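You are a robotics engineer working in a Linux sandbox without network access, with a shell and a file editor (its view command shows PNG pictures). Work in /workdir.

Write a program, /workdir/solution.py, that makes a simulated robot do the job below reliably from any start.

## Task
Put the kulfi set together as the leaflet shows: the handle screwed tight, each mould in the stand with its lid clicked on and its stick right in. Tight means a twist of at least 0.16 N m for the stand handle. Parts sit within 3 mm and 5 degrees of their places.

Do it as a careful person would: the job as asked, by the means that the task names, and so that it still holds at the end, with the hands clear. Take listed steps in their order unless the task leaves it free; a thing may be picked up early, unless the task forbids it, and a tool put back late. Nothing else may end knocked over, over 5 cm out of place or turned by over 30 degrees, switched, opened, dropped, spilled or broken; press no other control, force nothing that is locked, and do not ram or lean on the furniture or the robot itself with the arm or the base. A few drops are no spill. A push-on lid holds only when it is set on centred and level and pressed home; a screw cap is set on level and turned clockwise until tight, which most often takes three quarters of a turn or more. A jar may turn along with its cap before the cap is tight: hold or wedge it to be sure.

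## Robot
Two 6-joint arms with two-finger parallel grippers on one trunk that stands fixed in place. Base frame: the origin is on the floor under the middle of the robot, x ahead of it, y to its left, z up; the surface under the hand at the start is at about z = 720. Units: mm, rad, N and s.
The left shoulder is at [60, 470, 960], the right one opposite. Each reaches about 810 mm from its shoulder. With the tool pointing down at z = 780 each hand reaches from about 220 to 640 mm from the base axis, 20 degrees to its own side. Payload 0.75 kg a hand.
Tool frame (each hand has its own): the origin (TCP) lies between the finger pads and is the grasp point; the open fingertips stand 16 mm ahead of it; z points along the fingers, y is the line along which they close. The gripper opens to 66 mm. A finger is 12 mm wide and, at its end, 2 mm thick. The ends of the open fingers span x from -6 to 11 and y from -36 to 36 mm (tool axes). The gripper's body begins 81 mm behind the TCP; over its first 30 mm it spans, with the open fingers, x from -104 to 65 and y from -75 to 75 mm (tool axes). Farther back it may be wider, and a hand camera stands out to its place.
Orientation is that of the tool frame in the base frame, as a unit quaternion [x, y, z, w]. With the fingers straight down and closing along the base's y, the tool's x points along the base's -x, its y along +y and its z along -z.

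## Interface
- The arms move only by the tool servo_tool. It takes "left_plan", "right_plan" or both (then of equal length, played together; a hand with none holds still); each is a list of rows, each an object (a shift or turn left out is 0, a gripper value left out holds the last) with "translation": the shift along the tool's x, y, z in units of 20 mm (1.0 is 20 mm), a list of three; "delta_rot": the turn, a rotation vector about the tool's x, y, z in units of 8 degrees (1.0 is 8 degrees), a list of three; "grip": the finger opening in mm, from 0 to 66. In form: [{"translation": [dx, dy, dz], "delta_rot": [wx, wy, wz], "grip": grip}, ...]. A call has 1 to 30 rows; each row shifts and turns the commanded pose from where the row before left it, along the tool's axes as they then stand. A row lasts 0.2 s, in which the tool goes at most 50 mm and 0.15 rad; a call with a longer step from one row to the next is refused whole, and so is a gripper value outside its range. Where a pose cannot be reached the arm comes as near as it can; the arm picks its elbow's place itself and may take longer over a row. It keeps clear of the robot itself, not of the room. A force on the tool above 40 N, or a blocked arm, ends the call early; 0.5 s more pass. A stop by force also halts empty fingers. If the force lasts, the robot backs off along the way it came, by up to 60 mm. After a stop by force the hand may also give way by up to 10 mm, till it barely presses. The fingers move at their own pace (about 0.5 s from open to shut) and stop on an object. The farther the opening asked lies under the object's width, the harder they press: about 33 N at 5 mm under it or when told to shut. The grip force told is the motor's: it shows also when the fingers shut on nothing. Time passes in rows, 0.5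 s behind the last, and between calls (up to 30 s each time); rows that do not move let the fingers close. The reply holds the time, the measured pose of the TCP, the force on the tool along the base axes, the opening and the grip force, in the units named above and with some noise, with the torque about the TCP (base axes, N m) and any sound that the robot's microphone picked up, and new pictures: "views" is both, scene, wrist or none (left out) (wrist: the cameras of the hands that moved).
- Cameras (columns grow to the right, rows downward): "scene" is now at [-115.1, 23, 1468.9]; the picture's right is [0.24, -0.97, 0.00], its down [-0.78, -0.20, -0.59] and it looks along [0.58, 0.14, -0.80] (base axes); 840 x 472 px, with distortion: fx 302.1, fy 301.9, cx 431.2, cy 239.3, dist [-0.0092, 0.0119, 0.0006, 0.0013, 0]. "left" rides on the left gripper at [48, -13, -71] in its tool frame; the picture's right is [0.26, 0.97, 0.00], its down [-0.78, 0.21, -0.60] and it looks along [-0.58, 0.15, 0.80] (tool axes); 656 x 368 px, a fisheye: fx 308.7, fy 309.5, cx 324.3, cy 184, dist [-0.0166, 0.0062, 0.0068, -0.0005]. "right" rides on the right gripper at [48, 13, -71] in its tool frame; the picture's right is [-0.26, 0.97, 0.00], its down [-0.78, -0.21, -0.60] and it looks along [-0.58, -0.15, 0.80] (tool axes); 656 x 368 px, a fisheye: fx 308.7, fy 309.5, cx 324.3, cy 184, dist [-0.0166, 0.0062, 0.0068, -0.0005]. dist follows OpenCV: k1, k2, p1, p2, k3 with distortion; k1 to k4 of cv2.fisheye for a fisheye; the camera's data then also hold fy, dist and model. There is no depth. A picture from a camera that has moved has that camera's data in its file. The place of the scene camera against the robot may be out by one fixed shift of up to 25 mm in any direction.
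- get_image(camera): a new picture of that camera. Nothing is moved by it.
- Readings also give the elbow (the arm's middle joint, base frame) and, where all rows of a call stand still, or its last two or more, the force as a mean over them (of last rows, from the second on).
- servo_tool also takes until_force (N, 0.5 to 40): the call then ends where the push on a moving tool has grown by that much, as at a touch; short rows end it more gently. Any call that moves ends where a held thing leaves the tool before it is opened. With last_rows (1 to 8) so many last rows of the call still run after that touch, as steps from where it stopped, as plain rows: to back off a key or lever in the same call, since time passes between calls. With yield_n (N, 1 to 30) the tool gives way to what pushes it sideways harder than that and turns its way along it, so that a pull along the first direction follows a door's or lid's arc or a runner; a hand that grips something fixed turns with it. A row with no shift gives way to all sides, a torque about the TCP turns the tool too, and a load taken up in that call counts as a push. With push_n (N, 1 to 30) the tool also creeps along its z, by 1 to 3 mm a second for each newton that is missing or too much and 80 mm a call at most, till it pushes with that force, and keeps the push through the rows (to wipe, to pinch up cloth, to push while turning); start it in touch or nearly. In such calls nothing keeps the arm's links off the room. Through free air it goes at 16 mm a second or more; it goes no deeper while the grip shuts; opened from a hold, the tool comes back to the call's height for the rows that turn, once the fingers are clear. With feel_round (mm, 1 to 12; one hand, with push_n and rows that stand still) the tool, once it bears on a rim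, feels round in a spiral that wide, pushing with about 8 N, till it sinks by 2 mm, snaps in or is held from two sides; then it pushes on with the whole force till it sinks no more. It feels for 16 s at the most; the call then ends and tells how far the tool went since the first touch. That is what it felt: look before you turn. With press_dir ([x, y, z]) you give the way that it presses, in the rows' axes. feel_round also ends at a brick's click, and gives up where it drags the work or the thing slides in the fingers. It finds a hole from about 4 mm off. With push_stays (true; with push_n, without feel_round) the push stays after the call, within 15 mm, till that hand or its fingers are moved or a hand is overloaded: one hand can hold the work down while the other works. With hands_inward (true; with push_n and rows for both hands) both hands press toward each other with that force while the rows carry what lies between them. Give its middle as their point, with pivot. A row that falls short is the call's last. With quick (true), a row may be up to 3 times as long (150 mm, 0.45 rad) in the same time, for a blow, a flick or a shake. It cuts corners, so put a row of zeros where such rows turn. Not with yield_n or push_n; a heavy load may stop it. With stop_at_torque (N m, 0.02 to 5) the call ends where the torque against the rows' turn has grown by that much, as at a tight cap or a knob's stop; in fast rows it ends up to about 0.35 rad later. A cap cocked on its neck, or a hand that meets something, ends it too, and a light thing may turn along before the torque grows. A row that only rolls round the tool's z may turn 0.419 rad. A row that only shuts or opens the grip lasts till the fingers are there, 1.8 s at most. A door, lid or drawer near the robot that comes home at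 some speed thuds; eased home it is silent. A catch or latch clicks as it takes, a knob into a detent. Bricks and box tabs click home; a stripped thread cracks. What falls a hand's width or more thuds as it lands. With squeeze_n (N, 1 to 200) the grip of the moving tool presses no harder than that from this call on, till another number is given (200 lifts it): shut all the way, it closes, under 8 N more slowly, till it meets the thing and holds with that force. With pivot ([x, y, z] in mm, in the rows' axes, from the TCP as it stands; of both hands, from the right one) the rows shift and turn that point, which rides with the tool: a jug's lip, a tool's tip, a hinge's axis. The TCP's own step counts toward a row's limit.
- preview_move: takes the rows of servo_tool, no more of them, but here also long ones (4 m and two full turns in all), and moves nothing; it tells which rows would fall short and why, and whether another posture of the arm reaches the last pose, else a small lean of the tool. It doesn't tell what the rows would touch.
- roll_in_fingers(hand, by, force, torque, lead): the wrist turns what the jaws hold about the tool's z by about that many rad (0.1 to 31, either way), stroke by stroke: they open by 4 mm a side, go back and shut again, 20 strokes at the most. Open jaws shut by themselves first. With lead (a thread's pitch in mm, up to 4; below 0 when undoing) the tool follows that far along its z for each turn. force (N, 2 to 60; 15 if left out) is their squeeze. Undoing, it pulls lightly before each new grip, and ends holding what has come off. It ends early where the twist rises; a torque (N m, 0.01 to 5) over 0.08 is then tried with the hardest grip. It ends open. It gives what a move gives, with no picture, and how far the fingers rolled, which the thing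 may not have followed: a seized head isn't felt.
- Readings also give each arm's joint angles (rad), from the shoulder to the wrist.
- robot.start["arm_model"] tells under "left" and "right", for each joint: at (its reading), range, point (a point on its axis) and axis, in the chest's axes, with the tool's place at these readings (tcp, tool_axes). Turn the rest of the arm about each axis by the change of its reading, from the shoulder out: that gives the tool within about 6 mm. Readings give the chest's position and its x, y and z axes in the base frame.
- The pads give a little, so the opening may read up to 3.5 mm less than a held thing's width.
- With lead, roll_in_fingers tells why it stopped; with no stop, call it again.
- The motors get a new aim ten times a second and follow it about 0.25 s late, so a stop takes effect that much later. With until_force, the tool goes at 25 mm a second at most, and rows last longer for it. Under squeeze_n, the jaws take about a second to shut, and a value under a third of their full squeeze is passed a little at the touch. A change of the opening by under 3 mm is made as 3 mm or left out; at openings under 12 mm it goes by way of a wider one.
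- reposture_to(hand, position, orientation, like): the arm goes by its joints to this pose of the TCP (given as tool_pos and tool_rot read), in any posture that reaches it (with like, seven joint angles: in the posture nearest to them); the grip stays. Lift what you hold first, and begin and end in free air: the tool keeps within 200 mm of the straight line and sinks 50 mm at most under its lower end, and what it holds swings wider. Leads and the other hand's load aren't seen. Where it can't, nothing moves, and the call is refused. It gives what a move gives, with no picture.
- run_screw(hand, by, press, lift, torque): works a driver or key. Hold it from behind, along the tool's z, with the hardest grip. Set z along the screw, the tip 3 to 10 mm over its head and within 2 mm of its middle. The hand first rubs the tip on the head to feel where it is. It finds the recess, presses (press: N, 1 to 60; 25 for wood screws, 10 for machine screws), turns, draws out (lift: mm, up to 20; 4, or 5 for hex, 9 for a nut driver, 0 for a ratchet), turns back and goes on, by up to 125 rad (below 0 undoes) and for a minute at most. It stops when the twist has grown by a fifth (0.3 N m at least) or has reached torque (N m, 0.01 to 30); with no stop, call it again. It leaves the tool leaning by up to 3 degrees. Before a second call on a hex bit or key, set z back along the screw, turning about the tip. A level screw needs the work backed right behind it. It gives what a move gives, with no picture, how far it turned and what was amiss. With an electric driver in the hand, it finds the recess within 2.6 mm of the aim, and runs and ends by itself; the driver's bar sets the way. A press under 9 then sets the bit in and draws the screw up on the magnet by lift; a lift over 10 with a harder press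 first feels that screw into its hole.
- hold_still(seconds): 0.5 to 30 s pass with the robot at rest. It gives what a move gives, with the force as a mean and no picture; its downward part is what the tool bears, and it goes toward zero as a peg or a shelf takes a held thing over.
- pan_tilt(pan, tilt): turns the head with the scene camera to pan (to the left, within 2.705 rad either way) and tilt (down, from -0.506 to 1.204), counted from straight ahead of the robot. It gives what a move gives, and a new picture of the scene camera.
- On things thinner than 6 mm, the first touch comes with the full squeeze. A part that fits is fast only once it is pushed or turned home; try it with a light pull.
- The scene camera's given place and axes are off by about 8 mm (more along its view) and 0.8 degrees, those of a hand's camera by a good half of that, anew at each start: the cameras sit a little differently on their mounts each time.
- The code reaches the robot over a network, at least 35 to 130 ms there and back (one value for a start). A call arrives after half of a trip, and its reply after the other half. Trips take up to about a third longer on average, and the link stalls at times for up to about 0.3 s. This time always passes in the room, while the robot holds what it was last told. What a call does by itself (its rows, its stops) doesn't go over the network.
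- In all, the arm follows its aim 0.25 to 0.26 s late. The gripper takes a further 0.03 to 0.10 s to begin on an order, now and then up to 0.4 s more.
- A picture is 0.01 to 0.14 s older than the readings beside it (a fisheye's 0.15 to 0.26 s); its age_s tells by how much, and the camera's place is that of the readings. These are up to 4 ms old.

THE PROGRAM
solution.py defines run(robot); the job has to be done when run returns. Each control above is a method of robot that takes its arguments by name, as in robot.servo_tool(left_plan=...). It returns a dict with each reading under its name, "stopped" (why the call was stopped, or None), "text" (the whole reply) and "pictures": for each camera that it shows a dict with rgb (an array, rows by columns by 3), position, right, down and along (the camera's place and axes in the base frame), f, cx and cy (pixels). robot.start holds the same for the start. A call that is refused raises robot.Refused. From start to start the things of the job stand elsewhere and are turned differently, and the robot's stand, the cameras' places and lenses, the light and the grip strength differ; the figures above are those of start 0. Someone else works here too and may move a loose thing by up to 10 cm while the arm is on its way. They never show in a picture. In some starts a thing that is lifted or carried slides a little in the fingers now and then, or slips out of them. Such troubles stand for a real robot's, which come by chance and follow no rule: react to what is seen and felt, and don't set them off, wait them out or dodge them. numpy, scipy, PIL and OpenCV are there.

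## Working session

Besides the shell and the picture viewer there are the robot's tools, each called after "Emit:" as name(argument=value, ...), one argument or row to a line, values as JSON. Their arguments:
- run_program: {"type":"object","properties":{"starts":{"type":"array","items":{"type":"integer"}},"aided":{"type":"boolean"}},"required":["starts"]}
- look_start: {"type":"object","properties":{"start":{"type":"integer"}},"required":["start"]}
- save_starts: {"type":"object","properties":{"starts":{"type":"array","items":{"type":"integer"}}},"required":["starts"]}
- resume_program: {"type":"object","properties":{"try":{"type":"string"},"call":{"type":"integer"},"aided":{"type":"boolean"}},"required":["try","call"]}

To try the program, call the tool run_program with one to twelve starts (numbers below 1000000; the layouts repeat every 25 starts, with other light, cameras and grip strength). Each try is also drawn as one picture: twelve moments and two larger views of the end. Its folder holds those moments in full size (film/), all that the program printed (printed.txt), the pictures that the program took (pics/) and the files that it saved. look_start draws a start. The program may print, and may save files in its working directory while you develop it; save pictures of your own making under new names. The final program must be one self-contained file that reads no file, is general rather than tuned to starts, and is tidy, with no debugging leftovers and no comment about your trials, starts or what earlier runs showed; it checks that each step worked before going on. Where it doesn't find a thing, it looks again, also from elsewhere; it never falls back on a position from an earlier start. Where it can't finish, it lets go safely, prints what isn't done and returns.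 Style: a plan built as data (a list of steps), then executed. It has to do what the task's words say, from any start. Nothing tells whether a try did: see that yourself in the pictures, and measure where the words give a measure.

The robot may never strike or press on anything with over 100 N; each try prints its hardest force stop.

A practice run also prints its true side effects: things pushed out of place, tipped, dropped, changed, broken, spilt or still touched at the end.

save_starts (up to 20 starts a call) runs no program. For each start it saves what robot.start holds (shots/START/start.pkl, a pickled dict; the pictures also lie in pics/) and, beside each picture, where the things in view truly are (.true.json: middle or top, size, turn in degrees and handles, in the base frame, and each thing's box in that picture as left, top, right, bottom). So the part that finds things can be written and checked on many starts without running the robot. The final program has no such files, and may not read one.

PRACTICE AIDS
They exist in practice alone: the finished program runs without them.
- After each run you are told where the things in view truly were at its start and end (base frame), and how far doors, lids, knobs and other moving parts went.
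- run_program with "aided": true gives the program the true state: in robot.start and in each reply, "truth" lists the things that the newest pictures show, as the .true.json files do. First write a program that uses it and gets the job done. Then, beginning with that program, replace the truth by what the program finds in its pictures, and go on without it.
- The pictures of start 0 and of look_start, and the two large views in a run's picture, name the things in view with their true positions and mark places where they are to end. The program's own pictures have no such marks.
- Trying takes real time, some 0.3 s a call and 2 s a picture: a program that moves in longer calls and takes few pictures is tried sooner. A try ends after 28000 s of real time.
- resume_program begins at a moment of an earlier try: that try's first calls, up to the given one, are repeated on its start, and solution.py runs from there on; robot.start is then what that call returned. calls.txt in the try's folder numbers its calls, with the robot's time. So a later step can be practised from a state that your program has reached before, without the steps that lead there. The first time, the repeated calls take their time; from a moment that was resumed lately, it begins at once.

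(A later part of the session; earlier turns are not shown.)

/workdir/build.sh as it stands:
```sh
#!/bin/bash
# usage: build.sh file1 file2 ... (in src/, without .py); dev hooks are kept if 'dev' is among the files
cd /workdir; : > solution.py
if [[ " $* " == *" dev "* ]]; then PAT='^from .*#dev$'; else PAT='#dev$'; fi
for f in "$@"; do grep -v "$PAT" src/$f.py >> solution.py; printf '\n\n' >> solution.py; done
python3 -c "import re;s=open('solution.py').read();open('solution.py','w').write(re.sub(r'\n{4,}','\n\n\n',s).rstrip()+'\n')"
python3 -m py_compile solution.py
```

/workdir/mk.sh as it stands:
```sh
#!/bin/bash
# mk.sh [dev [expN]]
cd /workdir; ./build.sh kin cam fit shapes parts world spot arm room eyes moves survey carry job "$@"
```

Emit:
run_program(
  starts=[20,21,22,23,24,87,88,89,90,91,92,93],
)

```text
start 20: the program ran to its end; ended at 1063 s after 627 calls; force stops 0; side effects: none; picture: runs/033_start20/film.png
truly, at the start (base frame, mm): kulfi stand middle [432.0, -42.0, 754.0], turned 71.0 degrees; kulfi mould middle [404.0, 110.0, 765.0], turned -106.0 degrees; kulfi stick middle [521.0, -293.0, 785.0], turned -98.0 degrees; kulfi mould middle [359.0, 271.0, 765.0], turned -120.0 degrees; kulfi stick middle [514.0, -342.0, 785.0], turned -98.0 degrees; kulfi mould middle [537.0, 113.0, 765.0], turned -72.0 degrees; kulfi stick middle [507.0, -392.0, 785.0], turned -98.0 degrees; kulfi mould middle [485.0, 218.0, 765.0], turned 100.0 degrees; kulfi stick middle [498.0, -440.0, 785.0], turned -98.0 degrees; mould lid middle [283.0, -164.0, 731.0], turned -98.0 degrees; mould lid middle [356.0, -229.0, 731.0], turned -130.0 degrees; mould lid middle [443.0, -214.0, 731.0], turned -124.0 degrees; mould lid middle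 [416.0, -334.0, 731.0], turned -115.0 degrees; stand handle middle [588.0, 34.0, 785.0], turned -76.0 degrees; stick block middle [510.0, -365.0, 740.0], turned -98.0 degrees
truly, at the end (base frame, mm): kulfi stand middle [344.0, -19.0, 754.0], turned -125.0 degrees; kulfi mould middle [402.0, -8.0, 773.0], turned 116.0 degrees; kulfi stick middle [402.0, -8.0, 811.0], turned 78.0 degrees; kulfi mould middle [333.0, 40.0, 773.0], turned -147.0 degrees; kulfi stick middle [354.0, -76.0, 811.0], turned -30.0 degrees; kulfi mould middle [354.0, -77.0, 773.0], turned 86.0 degrees; kulfi stick middle [332.0, 40.0, 811.0], turned 125.0 degrees; kulfi mould middle [285.0, -30.0, 773.0], turned 169.0 degrees; kulfi stick middle [285.0, -30.0, 811.0], turned -54.0 degrees; mould lid middle [402.0, -8.0, 818.0], turned 15.0 degrees; mould lid middle [333.0, 40.0, 818.0], turned 107.0 degrees; mould lid middle [285.0, -30.0, 818.0], turned -159.0 degrees; mould lid middle [354.0, -77.0, 818.0], turned -130.0 degrees; stand handle middle [344.0, -19.0, 839.0], turned 69.0 degrees; stick block middle [510.0, -366.0, 740.0], turned -98.0 degrees
screw the handle tight: the handle is not to be seen at the stand
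The kulfi set is put together.

start 21: the program ran to its end; ended at 384 s after 155 calls; force stops 0; side effects: none; picture: runs/033_start21/film.png
truly, at the start (base frame, mm): kulfi stand middle [488.0, -43.0, 754.0], turned -151.0 degrees; kulfi mould middle [311.0, 12.0, 765.0], turned 53.0 degrees; kulfi stick middle [507.0, -258.0, 785.0], turned -85.0 degrees; kulfi mould middle [364.0, 138.0, 765.0], turned -26.0 degrees; kulfi stick middle [511.0, -308.0, 785.0], turned -85.0 degrees; kulfi mould middle [462.0, 136.0, 765.0], turned -151.0 degrees; kulfi stick middle [515.0, -358.0, 785.0], turned -85.0 degrees; kulfi mould middle [395.0, 223.0, 765.0], turned -99.0 degrees; kulfi stick middle [518.0, -407.0, 785.0], turned -85.0 degrees; mould lid middle [261.0, -223.0, 731.0], turned -136.0 degrees; mould lid middle [206.0, -325.0, 731.0], turned -103.0 degrees; mould lid middle [420.0, -211.0, 731.0], turned -118.0 degrees; mould lid middle [358.0, -356.0, 731.0], turned -78.0 degrees; stand handle middle [570.0, 116.0, 785.0], turned -103.0 degrees; stick block middle [513.0, -332.0, 740.0], turned -85.0 degrees
truly, at the end (base frame, mm): kulfi stand middle [488.0, -43.0, 754.0], turned -151.0 degrees; kulfi mould middle [311.0, 12.0, 765.0], turned 53.0 degrees; kulfi stick middle [507.0, -258.0, 785.0], turned -85.0 degrees; kulfi mould middle [364.0, 138.0, 765.0], turned -26.0 degrees; kulfi stick middle [511.0, -308.0, 785.0], turned -85.0 degrees; kulfi mould middle [462.0, 136.0, 765.0], turned -151.0 degrees; kulfi stick middle [515.0, -358.0, 785.0], turned -85.0 degrees; kulfi mould middle [395.0, 223.0, 765.0], turned -99.0 degrees; kulfi stick middle [518.0, -407.0, 785.0], turned -85.0 degrees; mould lid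 middle [261.0, -223.0, 731.0], turned -136.0 degrees; mould lid middle [206.0, -325.0, 731.0], turned -103.0 degrees; mould lid middle [420.0, -211.0, 731.0], turned -118.0 degrees; mould lid middle [358.0, -356.0, 731.0], turned -78.0 degrees; stand handle middle [570.0, 116.0, 785.0], turned -103.0 degrees; stick block middle [513.0, -332.0, 740.0], turned -85.0 degrees
find all the parts: a lid cannot be found
find all the parts: a lid cannot be found
find all the parts: a lid cannot be found
find all the parts: a lid cannot be found
Not done: find all the parts; set the handle on the stand; screw the handle tight; put mould 1 in the stand; put mould 2 in the stand; put mould 3 in the stand; put mould 4 in the stand; click lid 1 on; click lid 2 on; click lid 3 on; click lid 4 on; put stick 1 in; put stick 2 in; put stick 3 in; put stick 4 in; look the set over

start 22: the program ran to its end; ended at 974 s after 583 calls; force stops 0; side effects: none; picture: runs/033_start22/film.png
truly, at the start (base frame, mm): kulfi stand middle [472.0, 11.0, 754.0], turned 5.0 degrees; kulfi mould middle [310.0, 112.0, 765.0], turned 8.0 degrees; kulfi stick middle [611.0, -152.0, 785.0], turned -87.0 degrees; kulfi mould middle [339.0, 286.0, 765.0], turned 66.0 degrees; kulfi stick middle [614.0, -202.0, 785.0], turned -87.0 degrees; kulfi mould middle [585.0, 121.0, 765.0], turned 82.0 degrees; kulfi stick middle [617.0, -252.0, 785.0], turned -87.0 degrees; kulfi mould middle [461.0, 239.0, 765.0], turned -19.0 degrees; kulfi stick middle [618.0, -300.0, 785.0], turned -87.0 degrees; mould lid middle [410.0, -127.0, 731.0], turned -102.0 degrees; mould lid middle [390.0, -257.0, 731.0], turned -88.0 degrees; mould lid middle [503.0, -120.0, 731.0], turned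 -82.0 degrees; mould lid middle [474.0, -249.0, 731.0], turned -86.0 degrees; stand handle middle [563.0, 238.0, 785.0], turned -104.0 degrees; stick block middle [615.0, -225.0, 740.0], turned -87.0 degrees; leaflet middle [751.0, 163.0, 853.0], turned -75.0 degrees
truly, at the end (base frame, mm): kulfi stand middle [355.0, 8.0, 754.0], turned -99.0 degrees; kulfi mould middle [320.0, 56.0, 773.0], turned -127.0 degrees; kulfi stick middle [306.0, -27.0, 811.0], turned -56.0 degrees; kulfi mould middle [306.0, -26.0, 773.0], turned -147.0 degrees; kulfi stick middle [320.0, 56.0, 811.0], turned 152.0 degrees; kulfi mould middle [403.0, 43.0, 773.0], turned -66.0 degrees; kulfi stick middle [390.0, -41.0, 811.0], turned 61.0 degrees; kulfi mould middle [390.0, -40.0, 773.0], turned 141.0 degrees; kulfi stick middle [403.0, 44.0, 811.0], turned 72.0 degrees; mould lid middle [390.0, -40.0, 818.0], turned 5.0 degrees; mould lid middle [320.0, 56.0, 818.0], turned 93.0 degrees; mould lid middle [306.0, -26.0, 818.0], turned -48.0 degrees; mould lid middle [403.0, 43.0, 818.0], turned 92.0 degrees; stand handle middle [355.0, 8.0, 839.0], turned 134.0 degrees
The kulfi set is put together.

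start 23: the program ran to its end; ended at 1035 s after 617 calls; force stops 0; side effects: none; picture: runs/033_start23/film.png
truly, at the start (base frame, mm): kulfi stand middle [467.0, 16.0, 754.0], turned -20.0 degrees; kulfi mould middle [391.0, 219.0, 765.0], turned -90.0 degrees; kulfi stick middle [502.0, -206.0, 785.0], turned -74.0 degrees; kulfi mould middle [340.0, 344.0, 765.0], turned -87.0 degrees; kulfi stick middle [516.0, -254.0, 785.0], turned -74.0 degrees; kulfi mould middle [528.0, 205.0, 765.0], turned 72.0 degrees; kulfi stick middle [530.0, -302.0, 785.0], turned -74.0 degrees; kulfi mould middle [506.0, 319.0, 765.0], turned 147.0 degrees; kulfi stick middle [542.0, -350.0, 785.0], turned -74.0 degrees; mould lid middle [321.0, -39.0, 731.0], turned -63.0 degrees; mould lid middle [278.0, -240.0, 731.0], turned -71.0 degrees; mould lid middle [416.0, -138.0, 731.0], turned -108.0 degrees; mould lid middle [309.0, -140.0, 731.0], turned -96.0 degrees; stand handle middle [622.0, 193.0, 785.0], turned -127.0 degrees; stick block middle [522.0, -277.0, 740.0], turned -74.0 degrees
truly, at the end (base frame, mm): kulfi stand middle [325.0, -34.0, 754.0], turned 85.0 degrees; kulfi mould middle [286.0, 12.0, 773.0], turned -85.0 degrees; kulfi stick middle [286.0, 12.0, 811.0], turned 163.0 degrees; kulfi mould middle [370.0, 5.0, 773.0], turned -34.0 degrees; kulfi stick middle [363.0, -79.0, 811.0], turned 12.0 degrees; kulfi mould middle [363.0, -79.0, 773.0], turned -169.0 degrees; kulfi stick middle [280.0, -72.0, 811.0], turned -33.0 degrees; kulfi mould middle [279.0, -72.0, 773.0], turned 145.0 degrees; kulfi stick middle [369.0, 5.0, 811.0], turned 112.0 degrees; mould lid middle [279.0, -72.0, 818.0], turned -59.0 degrees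; mould lid middle [286.0, 12.0, 818.0], turned -169.0 degrees; mould lid middle [363.0, -79.0, 818.0], turned -35.0 degrees; mould lid middle [370.0, 5.0, 818.0], turned 69.0 degrees; stand handle middle [325.0, -34.0, 839.0], turned -47.0 degrees; stick block middle [522.0, -277.0, 740.0], turned -74.0 degrees
The kulfi set is put together.

start 24: the program ran to its end; ended at 1028 s after 619 calls; force stops 0; side effects: none; picture: runs/033_start24/film.png
truly, at the start (base frame, mm): kulfi stand middle [540.0, -8.0, 754.0], turned -117.0 degrees; kulfi mould middle [511.0, 235.0, 765.0], turned -47.0 degrees; kulfi stick middle [582.0, -221.0, 785.0], turned -147.0 degrees; kulfi mould middle [516.0, 311.0, 765.0], turned 136.0 degrees; kulfi stick middle [540.0, -248.0, 785.0], turned -147.0 degrees; kulfi mould middle [566.0, 131.0, 765.0], turned 65.0 degrees; kulfi stick middle [498.0, -275.0, 785.0], turned -147.0 degrees; kulfi mould middle [679.0, 233.0, 765.0], turned -83.0 degrees; kulfi stick middle [455.0, -300.0, 785.0], turned -147.0 degrees; mould lid middle [413.0, 40.0, 731.0], turned -155.0 degrees; mould lid middle [311.0, -111.0, 731.0], turned -123.0 degrees; mould lid middle [427.0, -97.0, 731.0], turned -95.0 degrees; mould lid middle [399.0, -178.0, 731.0], turned -135.0 degrees; stand handle middle [700.0, 111.0, 785.0], turned -146.0 degrees; stick block middle [520.0, -261.0, 740.0], turned -147.0 degrees
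truly, at the end (base frame, mm): kulfi stand middle [334.0, -12.0, 754.0], turned -117.0 degrees; kulfi mould middle [277.0, -31.0, 773.0], turned -12.0 degrees; kulfi stick middle [315.0, 44.0, 811.0], turned 94.0 degrees; kulfi mould middle [391.0, 6.0, 773.0], turned 69.0 degrees; kulfi stick middle [352.0, -69.0, 811.0], turned -102.0 degrees; kulfi mould middle [316.0, 44.0, 773.0], turned 4.0 degrees; kulfi stick middle [391.0, 7.0, 811.0], turned 59.0 degrees; kulfi mould middle [352.0, -69.0, 773.0], turned 19.0 degrees; kulfi stick middle [278.0, -30.0, 811.0], turned -121.0 degrees; mould lid middle [352.0, -69.0, 818.0], turned -36.0 degrees; mould lid middle [277.0, -30.0, 818.0], turned -9.0 degrees; mould lid middle [391.0, 6.0, 818.0], turned 21.0 degrees; mould lid middle [316.0, 44.0, 818.0], turned 104.0 degrees; stand handle middle [334.0, -12.0, 839.0], turned -150.0 degrees; stick block middle [519.0, -261.0, 740.0], turned -147.0 degrees
The kulfi set is put together.

start 87: the program ran to its end; ended at 930 s after 572 calls; force stops 0; side effects: none; picture: runs/033_start87/film.png
truly, at the start (base frame, mm): kulfi stand middle [481.0, 12.0, 754.0], turned -42.0 degrees; kulfi mould middle [309.0, 133.0, 765.0], turned -151.0 degrees; kulfi stick middle [692.0, -137.0, 785.0], turned -90.0 degrees; kulfi mould middle [358.0, 239.0, 765.0], turned -163.0 degrees; kulfi stick middle [693.0, -187.0, 785.0], turned -90.0 degrees; kulfi mould middle [576.0, 225.0, 765.0], turned -107.0 degrees; kulfi stick middle [693.0, -237.0, 785.0], turned -90.0 degrees; kulfi mould middle [499.0, 340.0, 765.0], turned 44.0 degrees; kulfi stick middle [691.0, -286.0, 785.0], turned -90.0 degrees; mould lid middle [317.0, -31.0, 731.0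], turned -87.0 degrees; mould lid middle [381.0, -201.0, 731.0], turned -106.0 degrees; mould lid middle [551.0, -143.0, 731.0], turned -75.0 degrees; mould lid middle [481.0, -225.0, 731.0], turned -68.0 degrees; stand handle middle [483.0, 263.0, 785.0], turned -111.0 degrees
truly, at the end (base frame, mm): kulfi stand middle [350.0, -40.0, 754.0], turned -57.0 degrees; kulfi mould middle [292.0, -28.0, 773.0], turned 146.0 degrees; kulfi stick middle [337.0, -100.0, 811.0], turned -95.0 degrees; kulfi mould middle [337.0, -99.0, 773.0], turned -30.0 degrees; kulfi stick middle [292.0, -27.0, 811.0], turned -80.0 degrees; kulfi mould middle [363.0, 18.0, 773.0], turned 162.0 degrees; kulfi stick middle [408.0, -53.0, 811.0], turned 75.0 degrees; kulfi mould middle [408.0, -53.0, 773.0], turned -132.0 degrees; kulfi stick middle [363.0, 18.0, 811.0], turned 126.0 degrees; mould lid middle [292.0, -28.0, 818.0], turned -2.0 degrees; mould lid middle [408.0, -53.0, 818.0], turned 23.0 degrees; mould lid middle [337.0, -99.0, 818.0], turned 6.0 degrees; mould lid middle [363.0, 18.0, 818.0], turned 127.0 degrees; stand handle middle [350.0, -40.0, 839.0], turned -174.0 degrees
The kulfi set is put together.

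start 88: the program ran to its end; ended at 222 s after 69 calls; force stops 0; side effects: none; picture: runs/033_start88/film.png
truly, at the start (base frame, mm): kulfi stand middle [511.0, -18.0, 754.0], turned -149.0 degrees; kulfi mould middle [292.0, 57.0, 765.0], turned -65.0 degrees; kulfi stick middle [522.0, -212.0, 785.0], turned -82.0 degrees; kulfi mould middle [309.0, 370.0, 765.0], turned 164.0 degrees; kulfi stick middle [528.0, -262.0, 785.0], turned -82.0 degrees; kulfi mould middle [491.0, 177.0, 765.0], turned -148.0 degrees; kulfi stick middle [535.0, -311.0, 785.0], turned -82.0 degrees; kulfi mould middle [415.0, 131.0, 765.0], turned 12.0 degrees; kulfi stick middle [540.0, -360.0, 785.0], turned -82.0 degrees; mould lid middle [338.0, -110.0, 731.0], turned -106.0 degrees; mould lid middle [313.0, -184.0, 731.0], turned -86.0 degrees; mould lid middle [418.0, -166.0, 731.0], turned -77.0 degrees; mould lid middle [403.0, -254.0, 731.0], turned -77.0 degrees; stand handle middle [566.0, 209.0, 785.0], turned -56.0 degrees; stick block middle [531.0, -285.0, 740.0], turned -82.0 degrees
truly, at the end (base frame, mm): kulfi stand middle [511.0, -18.0, 754.0], turned -149.0 degrees; kulfi mould middle [292.0, 57.0, 765.0], turned -65.0 degrees; kulfi stick middle [522.0, -212.0, 785.0], turned -82.0 degrees; kulfi mould middle [309.0, 370.0, 765.0], turned 164.0 degrees; kulfi stick middle [528.0, -262.0, 785.0], turned -82.0 degrees; kulfi mould middle [491.0, 177.0, 765.0], turned -148.0 degrees; kulfi stick middle [535.0, -311.0, 785.0], turned -82.0 degrees; kulfi mould middle [415.0, 131.0, 765.0], turned 12.0 degrees; kulfi stick middle [540.0, -360.0, 785.0], turned -82.0 degrees; mould lid middle [338.0, -110.0, 731.0], turned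 -106.0 degrees; mould lid middle [313.0, -184.0, 731.0], turned -86.0 degrees; mould lid middle [418.0, -166.0, 731.0], turned -77.0 degrees; mould lid middle [403.0, -254.0, 731.0], turned -77.0 degrees; stand handle middle [582.0, 130.0, 733.0], turned 176.0 degrees; stick block middle [531.0, -285.0, 740.0], turned -82.0 degrees
set the handle on the stand: no hand can get at a handle
set the handle on the stand: no hand can get at a handle
set the handle on the stand: no hand can get at a handle
set the handle on the stand: no hand can get at a handle
set the handle on the stand: no hand can get at a handle
set the handle on the stand: no hand can get at a handle
set the handle on the stand: no hand can get at a handle
set the handle on the stand: no hand can get at a handle
set the handle on the stand: no hand can get at a handle
set the handle on the stand: no hand can get at a handle
Not done: set the handle on the stand; screw the handle tight; put mould 1 in the stand; put mould 2 in the stand; put mould 3 in the stand; put mould 4 in the stand; click lid 1 on; click lid 2 on; click lid 3 on; click lid 4 on; put stick 1 in; put stick 2 in; put stick 3 in; put stick 4 in; look the set over

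start 89: the program ran to its end; ended at 1446 s after 823 calls; force stops 10, the hardest at 46 N; side effects: none; picture: runs/033_start89/film.png
truly, at the start (base frame, mm): kulfi stand middle [459.0, 73.0, 754.0], turned 154.0 degrees; kulfi mould middle [314.0, 286.0, 765.0], turned 68.0 degrees; kulfi stick middle [506.0, -83.0, 785.0], turned -83.0 degrees; kulfi mould middle [342.0, 402.0, 765.0], turned 143.0 degrees; kulfi stick middle [512.0, -132.0, 785.0], turned -83.0 degrees; kulfi mould middle [306.0, 172.0, 765.0], turned -99.0 degrees; kulfi stick middle [518.0, -182.0, 785.0], turned -83.0 degrees; kulfi mould middle [472.0, 292.0, 765.0], turned 54.0 degrees; kulfi stick middle [522.0, -231.0, 785.0], turned -83.0 degrees; mould lid middle [303.0, -56.0, 731.0], turned -64.0 degrees; mould lid middle [260.0, -153.0, 731.0], turned -77.0 degrees; mould lid middle [423.0, -78.0, 731.0], turned -108.0 degrees; mould lid middle [366.0, -176.0, 731.0], turned -84.0 degrees; stand handle middle [557.0, 250.0, 785.0], turned -114.0 degrees; stick block middle [515.0, -156.0, 740.0], turned -83.0 degrees
truly, at the end (base frame, mm): kulfi stand middle [363.0, -20.0, 754.0], turned 66.0 degrees; kulfi mould middle [384.0, -76.0, 773.0], turned 30.0 degrees; kulfi stick middle [506.0, -83.0, 785.0], turned -83.0 degrees; kulfi mould middle [540.0, 240.0, 737.0], turned 77.0 degrees; kulfi stick middle [512.0, -132.0, 785.0], turned -83.0 degrees; kulfi mould middle [342.0, 35.0, 773.0], turned 157.0 degrees; kulfi stick middle [518.0, -182.0, 785.0], turned -83.0 degrees; kulfi mould middle [419.0, 1.0, 773.0], turned -144.0 degrees; kulfi stick middle [522.0, -231.0, 785.0], turned -83.0 degrees; mould lid middle [419.0, 1.0, 818.0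], turned -146.0 degrees; mould lid middle [260.0, -153.0, 731.0], turned -77.0 degrees; mould lid middle [342.0, 35.0, 818.0], turned -169.0 degrees; mould lid middle [364.0, -213.0, 731.0], turned -94.0 degrees; stand handle middle [363.0, -20.0, 839.0], turned -145.0 degrees
put mould 3 in the stand: the mould does not go in
put mould 3 in the stand: the mould is not where it was left
put mould 3 in the stand: the mould does not go in
put mould 3 in the stand: the mould is not where it was left
put mould 4 in the stand: the mould is not where it was
click lid 3 on: the lid does not click
click lid 3 on: the lid does not click
click lid 3 on: the lid does not click
click lid 3 on: the lid does not click
click lid 3 on: the lid does not click
click lid 3 on: the lid does not click
click lid 3 on: the lid does not click
click lid 3 on: the lid does not click
click lid 3 on: the lid does not click
click lid 3 on: the lid does not click
Not done: click lid 3 on; click lid 4 on; put stick 1 in; put stick 2 in; put stick 3 in; put stick 4 in; look the set over

start 90: the program ran to its end; ended at 975 s after 578 calls; force stops 0; side effects: none; picture: runs/033_start90/film.png
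truly, at the start (base frame, mm): kulfi stand middle [465.0, -92.0, 754.0], turned -80.0 degrees; kulfi mould middle [304.0, -31.0, 765.0], turned -114.0 degrees; kulfi stick middle [543.0, -269.0, 785.0], turned -76.0 degrees; kulfi mould middle [403.0, 66.0, 765.0], turned -96.0 degrees; kulfi stick middle [555.0, -318.0, 785.0], turned -76.0 degrees; kulfi mould middle [579.0, 32.0, 765.0], turned 1.0 degrees; kulfi stick middle [566.0, -367.0, 785.0], turned -76.0 degrees; kulfi mould middle [577.0, 187.0, 765.0], turned 105.0 degrees; kulfi stick middle [576.0, -415.0, 785.0], turned -76.0 degrees; mould lid middle [277.0, -183.0, 731.0], turned -121.0 degrees; mould lid middle [302.0, -318.0, 731.0], turned -53.0 degrees; mould lid middle [457.0, -224.0, 731.0], turned -104.0 degrees; mould lid middle [392.0, -349.0, 731.0], turned -84.0 degrees; stand handle middle [445.0, 129.0, 785.0], turned -69.0 degrees; stick block middle [560.0, -341.0, 740.0], turned -76.0 degrees
truly, at the end (base frame, mm): kulfi stand middle [339.0, -52.0, 754.0], turned -80.0 degrees; kulfi mould middle [304.0, -102.0, 773.0], turned -111.0 degrees; kulfi stick middle [372.0, -3.0, 811.0], turned 105.0 degrees; kulfi mould middle [373.0, -3.0, 773.0], turned 174.0 degrees; kulfi stick middle [289.0, -19.0, 811.0], turned 29.0 degrees; kulfi mould middle [387.0, -86.0, 773.0], turned -119.0 degrees; kulfi stick middle [387.0, -86.0, 811.0], turned -99.0 degrees; kulfi mould middle [289.0, -19.0, 773.0], turned 106.0 degrees; kulfi stick middle [305.0, -102.0, 811.0], turned 18.0 degrees; mould lid middle [387.0, -86.0, 818.0], turned -122.0 degrees; mould lid middle [373.0, -3.0, 818.0], turned 147.0 degrees; mould lid middle [289.0, -19.0, 818.0], turned -136.0 degrees; mould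 lid middle [304.0, -102.0, 818.0], turned -54.0 degrees; stand handle middle [339.0, -52.0, 839.0], turned -99.0 degrees; stick block middle [560.0, -341.0, 740.0], turned -76.0 degrees
The kulfi set is put together.

start 91: the program ran to its end; ended at 978 s after 585 calls; force stops 0; side effects: none; picture: runs/033_start91/film.png
truly, at the start (base frame, mm): kulfi stand middle [357.0, -123.0, 754.0], turned -29.0 degrees; kulfi mould middle [312.0, 159.0, 765.0], turned -157.0 degrees; kulfi stick middle [540.0, -320.0, 785.0], turned -136.0 degrees; kulfi mould middle [390.0, 250.0, 765.0], turned 95.0 degrees; kulfi stick middle [504.0, -354.0, 785.0], turned -136.0 degrees; kulfi mould middle [420.0, 119.0, 765.0], turned 68.0 degrees; kulfi stick middle [468.0, -389.0, 785.0], turned -136.0 degrees; kulfi mould middle [477.0, 238.0, 765.0], turned -104.0 degrees; kulfi stick middle [431.0, -422.0, 785.0], turned -136.0 degrees; mould lid middle [276.0, -271.0, 731.0], turned -89.0 degrees; mould lid middle [252.0, -362.0, 731.0], turned -77.0 degrees; mould lid middle [352.0, -286.0, 731.0], turned -85.0 degrees; mould lid middle [328.0, -367.0, 731.0], turned -107.0 degrees; stand handle middle [576.0, 33.0, 785.0], turned -75.0 degrees; stick block middle [487.0, -371.0, 740.0], turned -136.0 degrees; leaflet middle [716.0, -257.0, 853.0], turned -98.0 degrees
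truly, at the end (base frame, mm): kulfi stand middle [313.0, -23.0, 754.0], turned 45.0 degrees; kulfi mould middle [313.0, -82.0, 773.0], turned 61.0 degrees; kulfi stick middle [373.0, -24.0, 811.0], turned -6.0 degrees; kulfi mould middle [314.0, 36.0, 773.0], turned -15.0 degrees; kulfi stick middle [254.0, -22.0, 811.0], turned -115.0 degrees; kulfi mould middle [254.0, -22.0, 773.0], turned 151.0 degrees; kulfi stick middle [313.0, -82.0, 811.0], turned -20.0 degrees; kulfi mould middle [373.0, -23.0, 773.0], turned 105.0 degrees; kulfi stick middle [314.0, 36.0, 811.0], turned -30.0 degrees; mould lid middle [254.0, -22.0, 818.0], turned -138.0 degrees; mould lid middle [313.0, -82.0, 818.0], turned -122.0 degrees; mould lid middle [314.0, 36.0, 818.0], turned 160.0 degrees; mould lid middle [373.0, -23.0, 818.0], turned 47.0 degrees; stand handle middle [313.0, -23.0, 839.0], turned 8.0 degrees; stick block middle [487.0, -370.0, 740.0], turned -136.0 degrees
The kulfi set is put together.

start 92: the program ran to its end; ended at 990 s after 596 calls; force stops 0; side effects: none; picture: runs/033_start92/film.png
truly, at the start (base frame, mm): kulfi stand middle [489.0, 58.0, 754.0], turned 101.0 degrees; kulfi mould middle [371.0, 225.0, 765.0], turned -93.0 degrees; kulfi stick middle [623.0, -138.0, 785.0], turned -125.0 degrees; kulfi mould middle [575.0, 363.0, 765.0], turned -106.0 degrees; kulfi stick middle [594.0, -179.0, 785.0], turned -125.0 degrees; kulfi mould middle [467.0, 202.0, 765.0], turned 70.0 degrees; kulfi stick middle [565.0, -220.0, 785.0], turned -125.0 degrees; kulfi mould middle [676.0, 186.0, 765.0], turned 84.0 degrees; kulfi stick middle [536.0, -258.0, 785.0], turned -125.0 degrees; mould lid middle [342.0,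 -151.0, 731.0], turned -120.0 degrees; mould lid middle [316.0, -290.0, 731.0], turned -106.0 degrees; mould lid middle [445.0, -162.0, 731.0], turned -83.0 degrees; mould lid middle [445.0, -242.0, 731.0], turned -67.0 degrees; stand handle middle [628.0, 75.0, 785.0], turned -101.0 degrees
truly, at the end (base frame, mm): kulfi stand middle [335.0, -10.0, 754.0], turned -20.0 degrees; kulfi mould middle [281.0, -36.0, 773.0], turned -30.0 degrees; kulfi stick middle [361.0, -64.0, 811.0], turned -88.0 degrees; kulfi mould middle [360.0, -64.0, 773.0], turned 54.0 degrees; kulfi stick middle [281.0, -35.0, 811.0], turned -91.0 degrees; kulfi mould middle [388.0, 15.0, 773.0], turned 13.0 degrees; kulfi stick middle [310.0, 44.0, 811.0], turned 114.0 degrees; kulfi mould middle [310.0, 44.0, 773.0], turned 71.0 degrees; kulfi stick middle [388.0, 15.0, 811.0], turned 95.0 degrees; mould lid middle [388.0, 15.0, 818.0], turned 51.0 degrees; mould lid middle [310.0, 44.0, 818.0], turned 156.0 degrees; mould lid middle [281.0, -36.0, 818.0], turned -75.0 degrees; mould lid middle [360.0, -64.0, 818.0], turned 6.0 degrees; stand handle middle [335.0, -10.0, 839.0], turned 124.0 degrees
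The kulfi set is put together.

start 93: the program ran to its end; ended at 1073 s after 625 calls; force stops 0; side effects: none; picture: runs/033_start93/film.png
truly, at the start (base frame, mm): kulfi stand middle [573.0, 95.0, 754.0], turned -159.0 degrees; kulfi mould middle [421.0, 83.0, 765.0], turned 56.0 degrees; kulfi stick middle [636.0, -50.0, 785.0], turned -81.0 degrees; kulfi mould middle [423.0, 399.0, 765.0], turned 29.0 degrees; kulfi stick middle [644.0, -99.0, 785.0], turned -81.0 degrees; kulfi mould middle [364.0, 189.0, 765.0], turned -59.0 degrees; kulfi stick middle [652.0, -148.0, 785.0], turned -81.0 degrees; kulfi mould middle [421.0, 271.0, 765.0], turned 160.0 degrees; kulfi stick middle [657.0, -197.0, 785.0], turned -81.0 degrees; mould lid middle [400.0, -115.0, 731.0], turned -63.0 degrees; mould lid middle [426.0, -196.0, 731.0], turned -94.0 degrees; mould lid middle [402.0, 4.0, 731.0], turned -74.0 degrees; mould lid middle [516.0, -118.0, 731.0], turned -46.0 degrees; stand handle middle [613.0, 291.0, 785.0], turned -106.0 degrees; stick block middle [647.0, -122.0, 740.0], turned -81.0 degrees
truly, at the end (base frame, mm): kulfi stand middle [370.0, -32.0, 754.0], turned 147.0 degrees; kulfi mould middle [358.0, 26.0, 773.0], turned 9.0 degrees; kulfi stick middle [382.0, -91.0, 811.0], turned -30.0 degrees; kulfi mould middle [382.0, -91.0, 773.0], turned 156.0 degrees; kulfi stick middle [312.0, -44.0, 811.0], turned -170.0 degrees; kulfi mould middle [429.0, -20.0, 773.0], turned -90.0 degrees; kulfi stick middle [358.0, 27.0, 811.0], turned 140.0 degrees; kulfi mould middle [312.0, -44.0, 773.0], turned -75.0 degrees; kulfi stick middle [429.0, -20.0, 811.0], turned 149.0 degrees; mould lid middle [429.0, -20.0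, 818.0], turned 64.0 degrees; mould lid middle [358.0, 26.0, 818.0], turned 150.0 degrees; mould lid middle [312.0, -44.0, 818.0], turned 28.0 degrees; mould lid middle [382.0, -91.0, 818.0], turned 69.0 degrees; stand handle middle [370.0, -32.0, 839.0], turned -173.0 degrees
click lid 2 on: the lid is not where it was
The kulfi set is put together.
```

```bash
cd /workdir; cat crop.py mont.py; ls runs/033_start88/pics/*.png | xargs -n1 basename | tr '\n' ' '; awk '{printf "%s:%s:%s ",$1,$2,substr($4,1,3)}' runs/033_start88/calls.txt
```

```text
"""crop.py out cols scale file:x,y,w,h ... (coordinates in the file's pixels)"""
import sys,cv2,numpy as np,os
out,cols,sc=sys.argv[1],int(sys.argv[2]),float(sys.argv[3]); ims=[]
for a in sys.argv[4:]:
    f,_,b=a.partition(':'); im=cv2.imread(f)
    if b: x,y,w,h=map(int,b.split(',')); im=im[y:y+h,x:x+w]
    im=cv2.resize(im,None,fx=sc,fy=sc,interpolation=cv2.INTER_CUBIC if sc>1 else cv2.INTER_AREA); cv2.putText(im,os.path.basename(f),(4,14),0,0.5,(0,255,255),1); ims.append(im)
H,W=max(i.shape[0] for i in ims),max(i.shape[1] for i in ims); R=-(-len(ims)//cols); M=np.zeros((R*H,cols*W,3),np.uint8)
for k,i in enumerate(ims): M[k//cols*H:k//cols*H+i.shape[0],k%cols*W:k%cols*W+i.shape[1]]=i
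cv2.imwrite(out,M)
import sys,cv2,numpy as np
out=sys.argv[1]; cols=int(sys.argv[2]); sc=float(sys.argv[3]); fs=sys.argv[4:]
ims=[]
for f in fs:
    im=cv2.imread(f); im=cv2.resize(im,None,fx=sc,fy=sc,interpolation=cv2.INTER_CUBIC if sc>1 else cv2.INTER_AREA)
    cv2.putText(im,f.split('/')[-1],(5,18),0,0.55,(0,255,255),1); ims.append(im)
h=max(i.shape[0] for i in ims); w=max(i.shape[1] for i in ims)
ims=[cv2.copyMakeBorder(i,0,h-i.shape[0],0,w-i.shape[1],0) for i in ims]
while len(ims)%cols: ims.append(ims[0]*0)
cv2.imwrite(out,np.vstack([np.hstack(ims[i:i+cols]) for i in range(0,len(ims),cols)]))
000_left.png 000_right.png 000_scene.png 008_scene.png 009_scene.png 012_right.png 013_right.png 015_right.png 018_right.png 020_left.png 023_left.png 025_left.png 028_left.png 030_left.png 033_right.png 035_right.png 038_left.png 040_left.png 043_right.png 045_right.png 048_left.png 051_left.png 053_left.png 054_left.png 057_left.png 058_right.png 060_right.png 063_left.png 065_right.png 068_left.png 071_right.png 074_left.png 077_right.png 081_left.png 085_right.png 1:0.8:rep 2:1.6:rep 3:6.0:ser 4:10.8:ser 5:12.4:ser 6:13.6:pan 7:13.6:get 8:29.9:ser 9:29.9:get 10:30.7:get 11:33.6:ser 12:33.6:get 13:39.1:ser 14:39.1:get 15:43.8:ser 16:43.8:get 17:47.1:ser 18:47.1:get 19:50.7:ser 20:50.8:get 21:55.8:ser 22:55.8:get 23:59.1:ser 24:59.1:get 25:63.7:ser 26:63.7:get 27:66.6:ser 28:66.6:get 29:72.6:ser 30:72.6:get 31:76.0:ser 32:76.0:get 33:83.0:ser 34:83.0:get 35:87.1:ser 36:87.2:get 37:91.6:ser 38:91.6:get 39:96.7:ser 40:96.8:get 41:100.2:ser 42:100.2:get 43:100.6:get 44:104.9:ser 45:104.9:get 46:105.8:get 47:109.6:ser 48:109.7:get 49:112.4:ser 50:112.4:get 51:115.6:ser 52:115.7:get 53:119.2:ser 54:119.3:get 55:133.3:ser 56:133.4:get 57:148.2:ser 58:148.3:get 59:162.7:ser 60:162.7:get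 61:178.0:ser 62:178.7:ser 63:178.8:get 64:196.7:ser 65:198.9:ser 66:198.9:get 67:214.8:ser 68:220.6:ser 69:222.2:ser 
```

View /workdir/runs/033_start88/film.png

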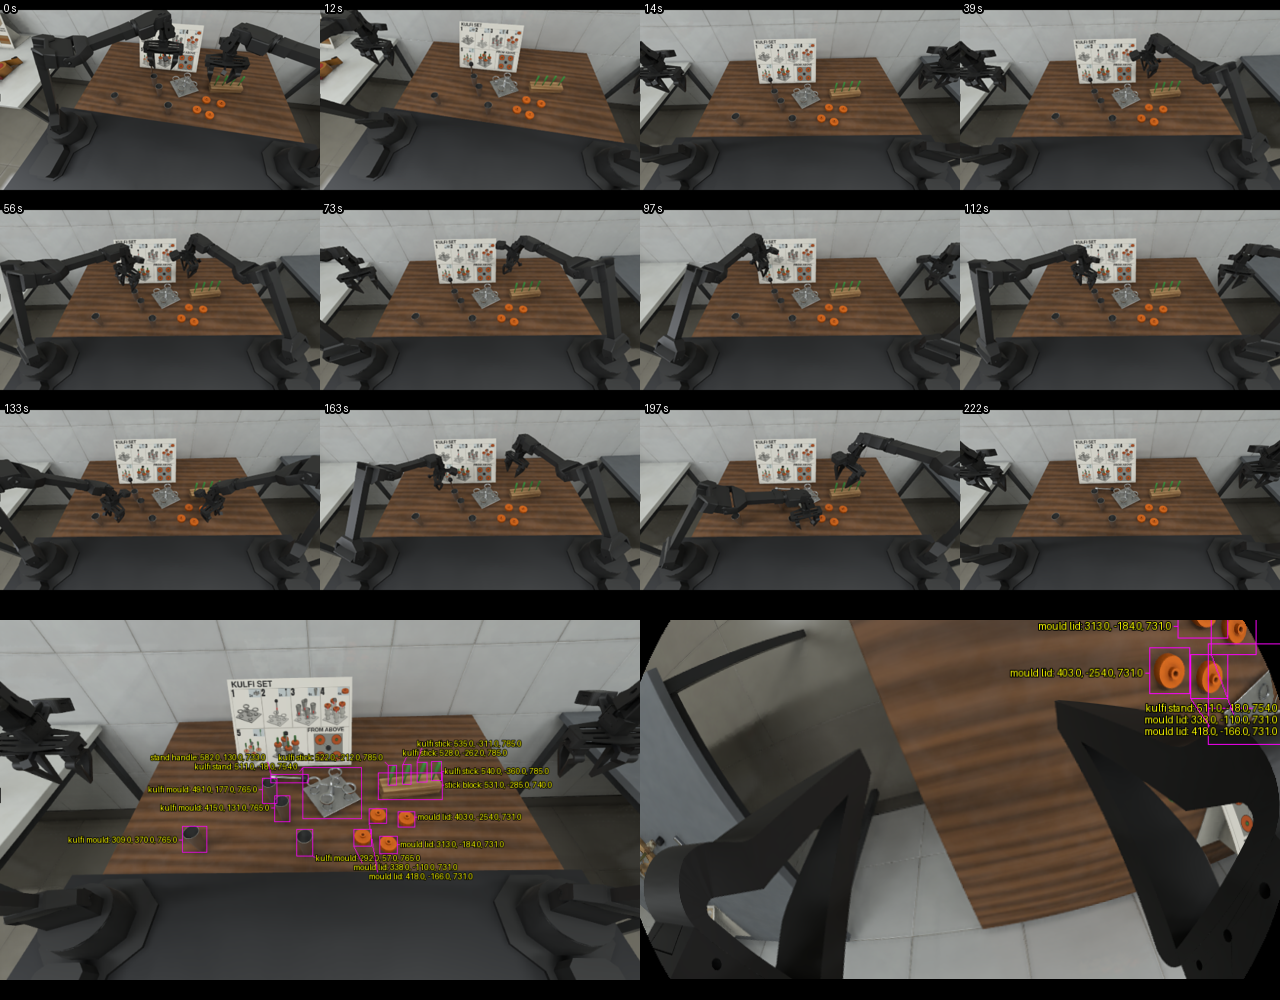

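```bash
cd /workdir && ls runs/033_start21/pics/*scene.png | head -3; python3 crop.py v/a.png 2 3 runs/033_start88/pics/009_scene.png:310,140,210,140 $(ls runs/033_start21/pics/*scene.png | sed -n 3p):430,220,210,140; ./mk.sh dev
```

```text
runs/033_start21/pics/000_scene.png
runs/033_start21/pics/007_scene.png
runs/033_start21/pics/008_scene.png
```

View /workdir/v/a.png

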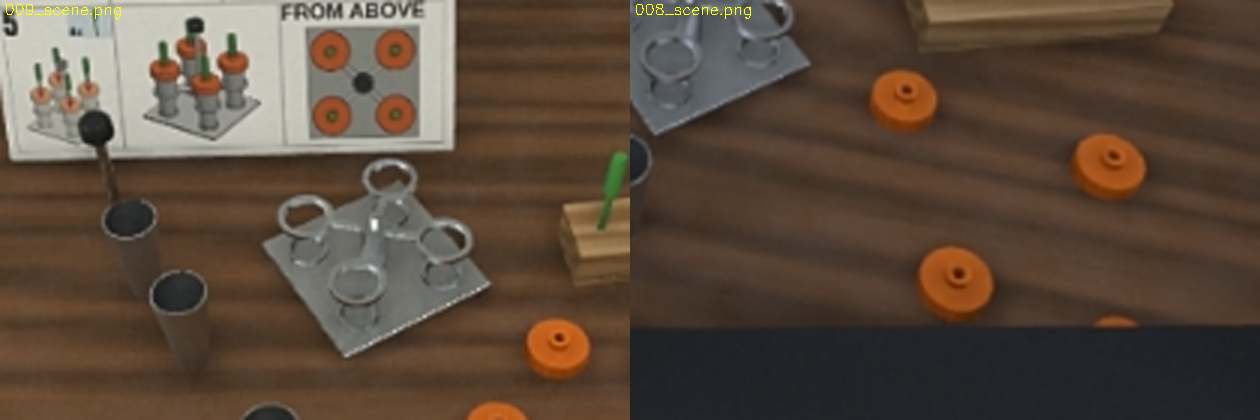

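Emit:
run_program(
  starts=[88,89,20],
  aided=true,
)

```text
start 88: the program ran to its end; ended at 236 s after 75 calls; force stops 0; side effects: none; picture: runs/034_start88/film.png
truly, at the start (base frame, mm): kulfi stand middle [511.0, -18.0, 754.0], turned -149.0 degrees; kulfi mould middle [292.0, 57.0, 765.0], turned -65.0 degrees; kulfi stick middle [522.0, -212.0, 785.0], turned -82.0 degrees; kulfi mould middle [309.0, 370.0, 765.0], turned 164.0 degrees; kulfi stick middle [528.0, -262.0, 785.0], turned -82.0 degrees; kulfi mould middle [491.0, 177.0, 765.0], turned -148.0 degrees; kulfi stick middle [535.0, -311.0, 785.0], turned -82.0 degrees; kulfi mould middle [415.0, 131.0, 765.0], turned 12.0 degrees; kulfi stick middle [540.0, -360.0, 785.0], turned -82.0 degrees; mould lid middle [338.0, -110.0, 731.0], turned -106.0 degrees; mould lid middle [313.0, -184.0, 731.0], turned -86.0 degrees; mould lid middle [418.0, -166.0, 731.0], turned -77.0 degrees; mould lid middle [403.0, -254.0, 731.0], turned -77.0 degrees; stand handle middle [566.0, 209.0, 785.0], turned -56.0 degrees; stick block middle [531.0, -285.0, 740.0], turned -82.0 degrees
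truly, at the end (base frame, mm): kulfi stand middle [511.0, -18.0, 754.0], turned -149.0 degrees; kulfi mould middle [292.0, 57.0, 765.0], turned -65.0 degrees; kulfi stick middle [522.0, -212.0, 785.0], turned -82.0 degrees; kulfi mould middle [309.0, 370.0, 765.0], turned 164.0 degrees; kulfi stick middle [528.0, -262.0, 785.0], turned -82.0 degrees; kulfi mould middle [491.0, 177.0, 765.0], turned -148.0 degrees; kulfi stick middle [535.0, -311.0, 785.0], turned -82.0 degrees; kulfi mould middle [415.0, 131.0, 765.0], turned 12.0 degrees; kulfi stick middle [540.0, -360.0, 785.0], turned -82.0 degrees; mould lid middle [338.0, -110.0, 731.0], turned -106.0 degrees; mould lid middle [313.0, -184.0, 731.0], turned -86.0 degrees; mould lid middle [418.0, -166.0, 731.0], turned -77.0 degrees; mould lid middle [403.0, -254.0, 731.0], turned -77.0 degrees; stand handle middle [604.0, 129.0, 733.0], turned 175.0 degrees; stick block middle [531.0, -285.0, 740.0], turned -82.0 degrees
TROUBLE 72 t 216.4 set the handle on the stand: no hand can get at a handle
TROUBLE 72 t 216.4 set the handle on the stand: no hand can get at a handle
TROUBLE 72 t 216.4 set the handle on the stand: no hand can get at a handle
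TROUBLE 72 t 216.4 set the handle on the stand: no hand can get at a handle
TROUBLE 72 t 216.4 set the handle on the stand: no hand can get at a handle
TROUBLE 72 t 216.4 set the handle on the stand: no hand can get at a handle
TROUBLE 72 t 216.4 set the handle on the stand: no hand can get at a handle

start 89: the program ran to its end; ended at 934 s after 579 calls; force stops 0; side effects: none; picture: runs/034_start89/film.png
truly, at the start (base frame, mm): kulfi stand middle [459.0, 73.0, 754.0], turned 154.0 degrees; kulfi mould middle [314.0, 286.0, 765.0], turned 68.0 degrees; kulfi stick middle [506.0, -83.0, 785.0], turned -83.0 degrees; kulfi mould middle [342.0, 402.0, 765.0], turned 143.0 degrees; kulfi stick middle [512.0, -132.0, 785.0], turned -83.0 degrees; kulfi mould middle [306.0, 172.0, 765.0], turned -99.0 degrees; kulfi stick middle [518.0, -182.0, 785.0], turned -83.0 degrees; kulfi mould middle [472.0, 292.0, 765.0], turned 54.0 degrees; kulfi stick middle [522.0, -231.0, 785.0], turned -83.0 degrees; mould lid middle [303.0, -56.0, 731.0], turned -64.0 degrees; mould lid middle [260.0, -153.0, 731.0], turned -77.0 degrees; mould lid middle [423.0, -78.0, 731.0], turned -108.0 degrees; mould lid middle [366.0, -176.0, 731.0], turned -84.0 degrees; stand handle middle [557.0, 250.0, 785.0], turned -114.0 degrees; stick block middle [515.0, -156.0, 740.0], turned -83.0 degrees
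truly, at the end (base frame, mm): kulfi stand middle [326.0, -38.0, 754.0], turned 94.0 degrees; kulfi mould middle [371.0, -77.0, 773.0], turned -23.0 degrees; kulfi stick middle [371.0, -77.0, 811.0], turned -27.0 degrees; kulfi mould middle [286.0, -83.0, 773.0], turned 1.0 degrees; kulfi stick middle [365.0, 6.0, 811.0], turned 136.0 degrees; kulfi mould middle [280.0, 1.0, 773.0], turned 175.0 degrees; kulfi stick middle [286.0, -82.0, 811.0], turned -124.0 degrees; kulfi mould middle [364.0, 7.0, 773.0], turned -45.0 degrees; kulfi stick middle [280.0, 1.0, 811.0], turned -137.0 degrees; mould lid middle [371.0, -77.0, 818.0], turned 154.0 degrees; mould lid middle [286.0, -83.0, 818.0], turned 150.0 degrees; mould lid middle [364.0, 7.0, 818.0], turned 124.0 degrees; mould lid middle [280.0, 1.0, 818.0], turned -174.0 degrees; stand handle middle [326.0, -38.0, 839.0], turned 136.0 degrees
The kulfi set is put together.

start 20: the program ran to its end; ended at 985 s after 593 calls; force stops 0; side effects: none; picture: runs/034_start20/film.png
truly, at the start (base frame, mm): kulfi stand middle [432.0, -42.0, 754.0], turned 71.0 degrees; kulfi mould middle [404.0, 110.0, 765.0], turned -106.0 degrees; kulfi stick middle [521.0, -293.0, 785.0], turned -98.0 degrees; kulfi mould middle [359.0, 271.0, 765.0], turned -120.0 degrees; kulfi stick middle [514.0, -342.0, 785.0], turned -98.0 degrees; kulfi mould middle [537.0, 113.0, 765.0], turned -72.0 degrees; kulfi stick middle [507.0, -392.0, 785.0], turned -98.0 degrees; kulfi mould middle [485.0, 218.0, 765.0], turned 100.0 degrees; kulfi stick middle [498.0, -440.0, 785.0], turned -98.0 degrees; mould lid middle [283.0, -164.0, 731.0], turned -98.0 degrees; mould lid middle [356.0, -229.0, 731.0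], turned -130.0 degrees; mould lid middle [443.0, -214.0, 731.0], turned -124.0 degrees; mould lid middle [416.0, -334.0, 731.0], turned -115.0 degrees; stand handle middle [588.0, 34.0, 785.0], turned -76.0 degrees; stick block middle [510.0, -365.0, 740.0], turned -98.0 degrees
truly, at the end (base frame, mm): kulfi stand middle [337.0, -20.0, 754.0], turned -32.0 degrees; kulfi mould middle [351.0, -79.0, 773.0], turned 69.0 degrees; kulfi stick middle [395.0, -6.0, 811.0], turned 80.0 degrees; kulfi mould middle [279.0, -35.0, 773.0], turned -62.0 degrees; kulfi stick middle [279.0, -35.0, 811.0], turned -68.0 degrees; kulfi mould middle [395.0, -6.0, 773.0], turned 178.0 degrees; kulfi stick middle [323.0, 37.0, 811.0], turned 127.0 degrees; kulfi mould middle [324.0, 38.0, 773.0], turned -23.0 degrees; kulfi stick middle [351.0, -79.0, 811.0], turned -37.0 degrees; mould lid middle [324.0, 38.0, 818.0], turned 129.0 degrees; mould lid middle [279.0, -35.0, 818.0], turned -166.0 degrees; mould lid middle [351.0, -79.0, 818.0], turned -70.0 degrees; mould lid middle [395.0, -6.0, 818.0], turned 32.0 degrees; stand handle middle [337.0, -20.0, 839.0], turned 162.0 degrees; stick block middle [510.0, -366.0, 740.0], turned -98.0 degrees
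The kulfi set is put together.
```

Emit:
save_starts(
  starts=[20,21,22,23,24,45,46,47,48,49,70,71,72,73,74],
)

```text
shots/20: start.pkl, pics/000_scene.true.json, pics/000_right.true.json, pics/000_left.true.json
shots/21: start.pkl, pics/000_scene.true.json, pics/000_right.true.json, pics/000_left.true.json
shots/22: start.pkl, pics/000_scene.true.json, pics/000_right.true.json, pics/000_left.true.json
shots/23: start.pkl, pics/000_scene.true.json, pics/000_right.true.json, pics/000_left.true.json
shots/24: start.pkl, pics/000_scene.true.json, pics/000_right.true.json, pics/000_left.true.json
shots/45: start.pkl, pics/000_scene.true.json, pics/000_right.true.json, pics/000_left.true.json
shots/46: start.pkl, pics/000_scene.true.json, pics/000_right.true.json, pics/000_left.true.json
shots/47: start.pkl, pics/000_scene.true.json, pics/000_right.true.json, pics/000_left.true.json
shots/48: start.pkl, pics/000_scene.true.json, pics/000_right.true.json, pics/000_left.true.json
shots/49: start.pkl, pics/000_scene.true.json, pics/000_right.true.json, pics/000_left.true.json
shots/70: start.pkl, pics/000_scene.true.json, pics/000_right.true.json, pics/000_left.true.json
shots/71: start.pkl, pics/000_scene.true.json, pics/000_right.true.json, pics/000_left.true.json
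shots/72: start.pkl, pics/000_scene.true.json, pics/000_right.true.json, pics/000_left.true.json
shots/73: start.pkl, pics/000_scene.true.json, pics/000_right.true.json, pics/000_left.true.json
shots/74: start.pkl, pics/000_scene.true.json, pics/000_right.true.json, pics/000_left.true.json
```

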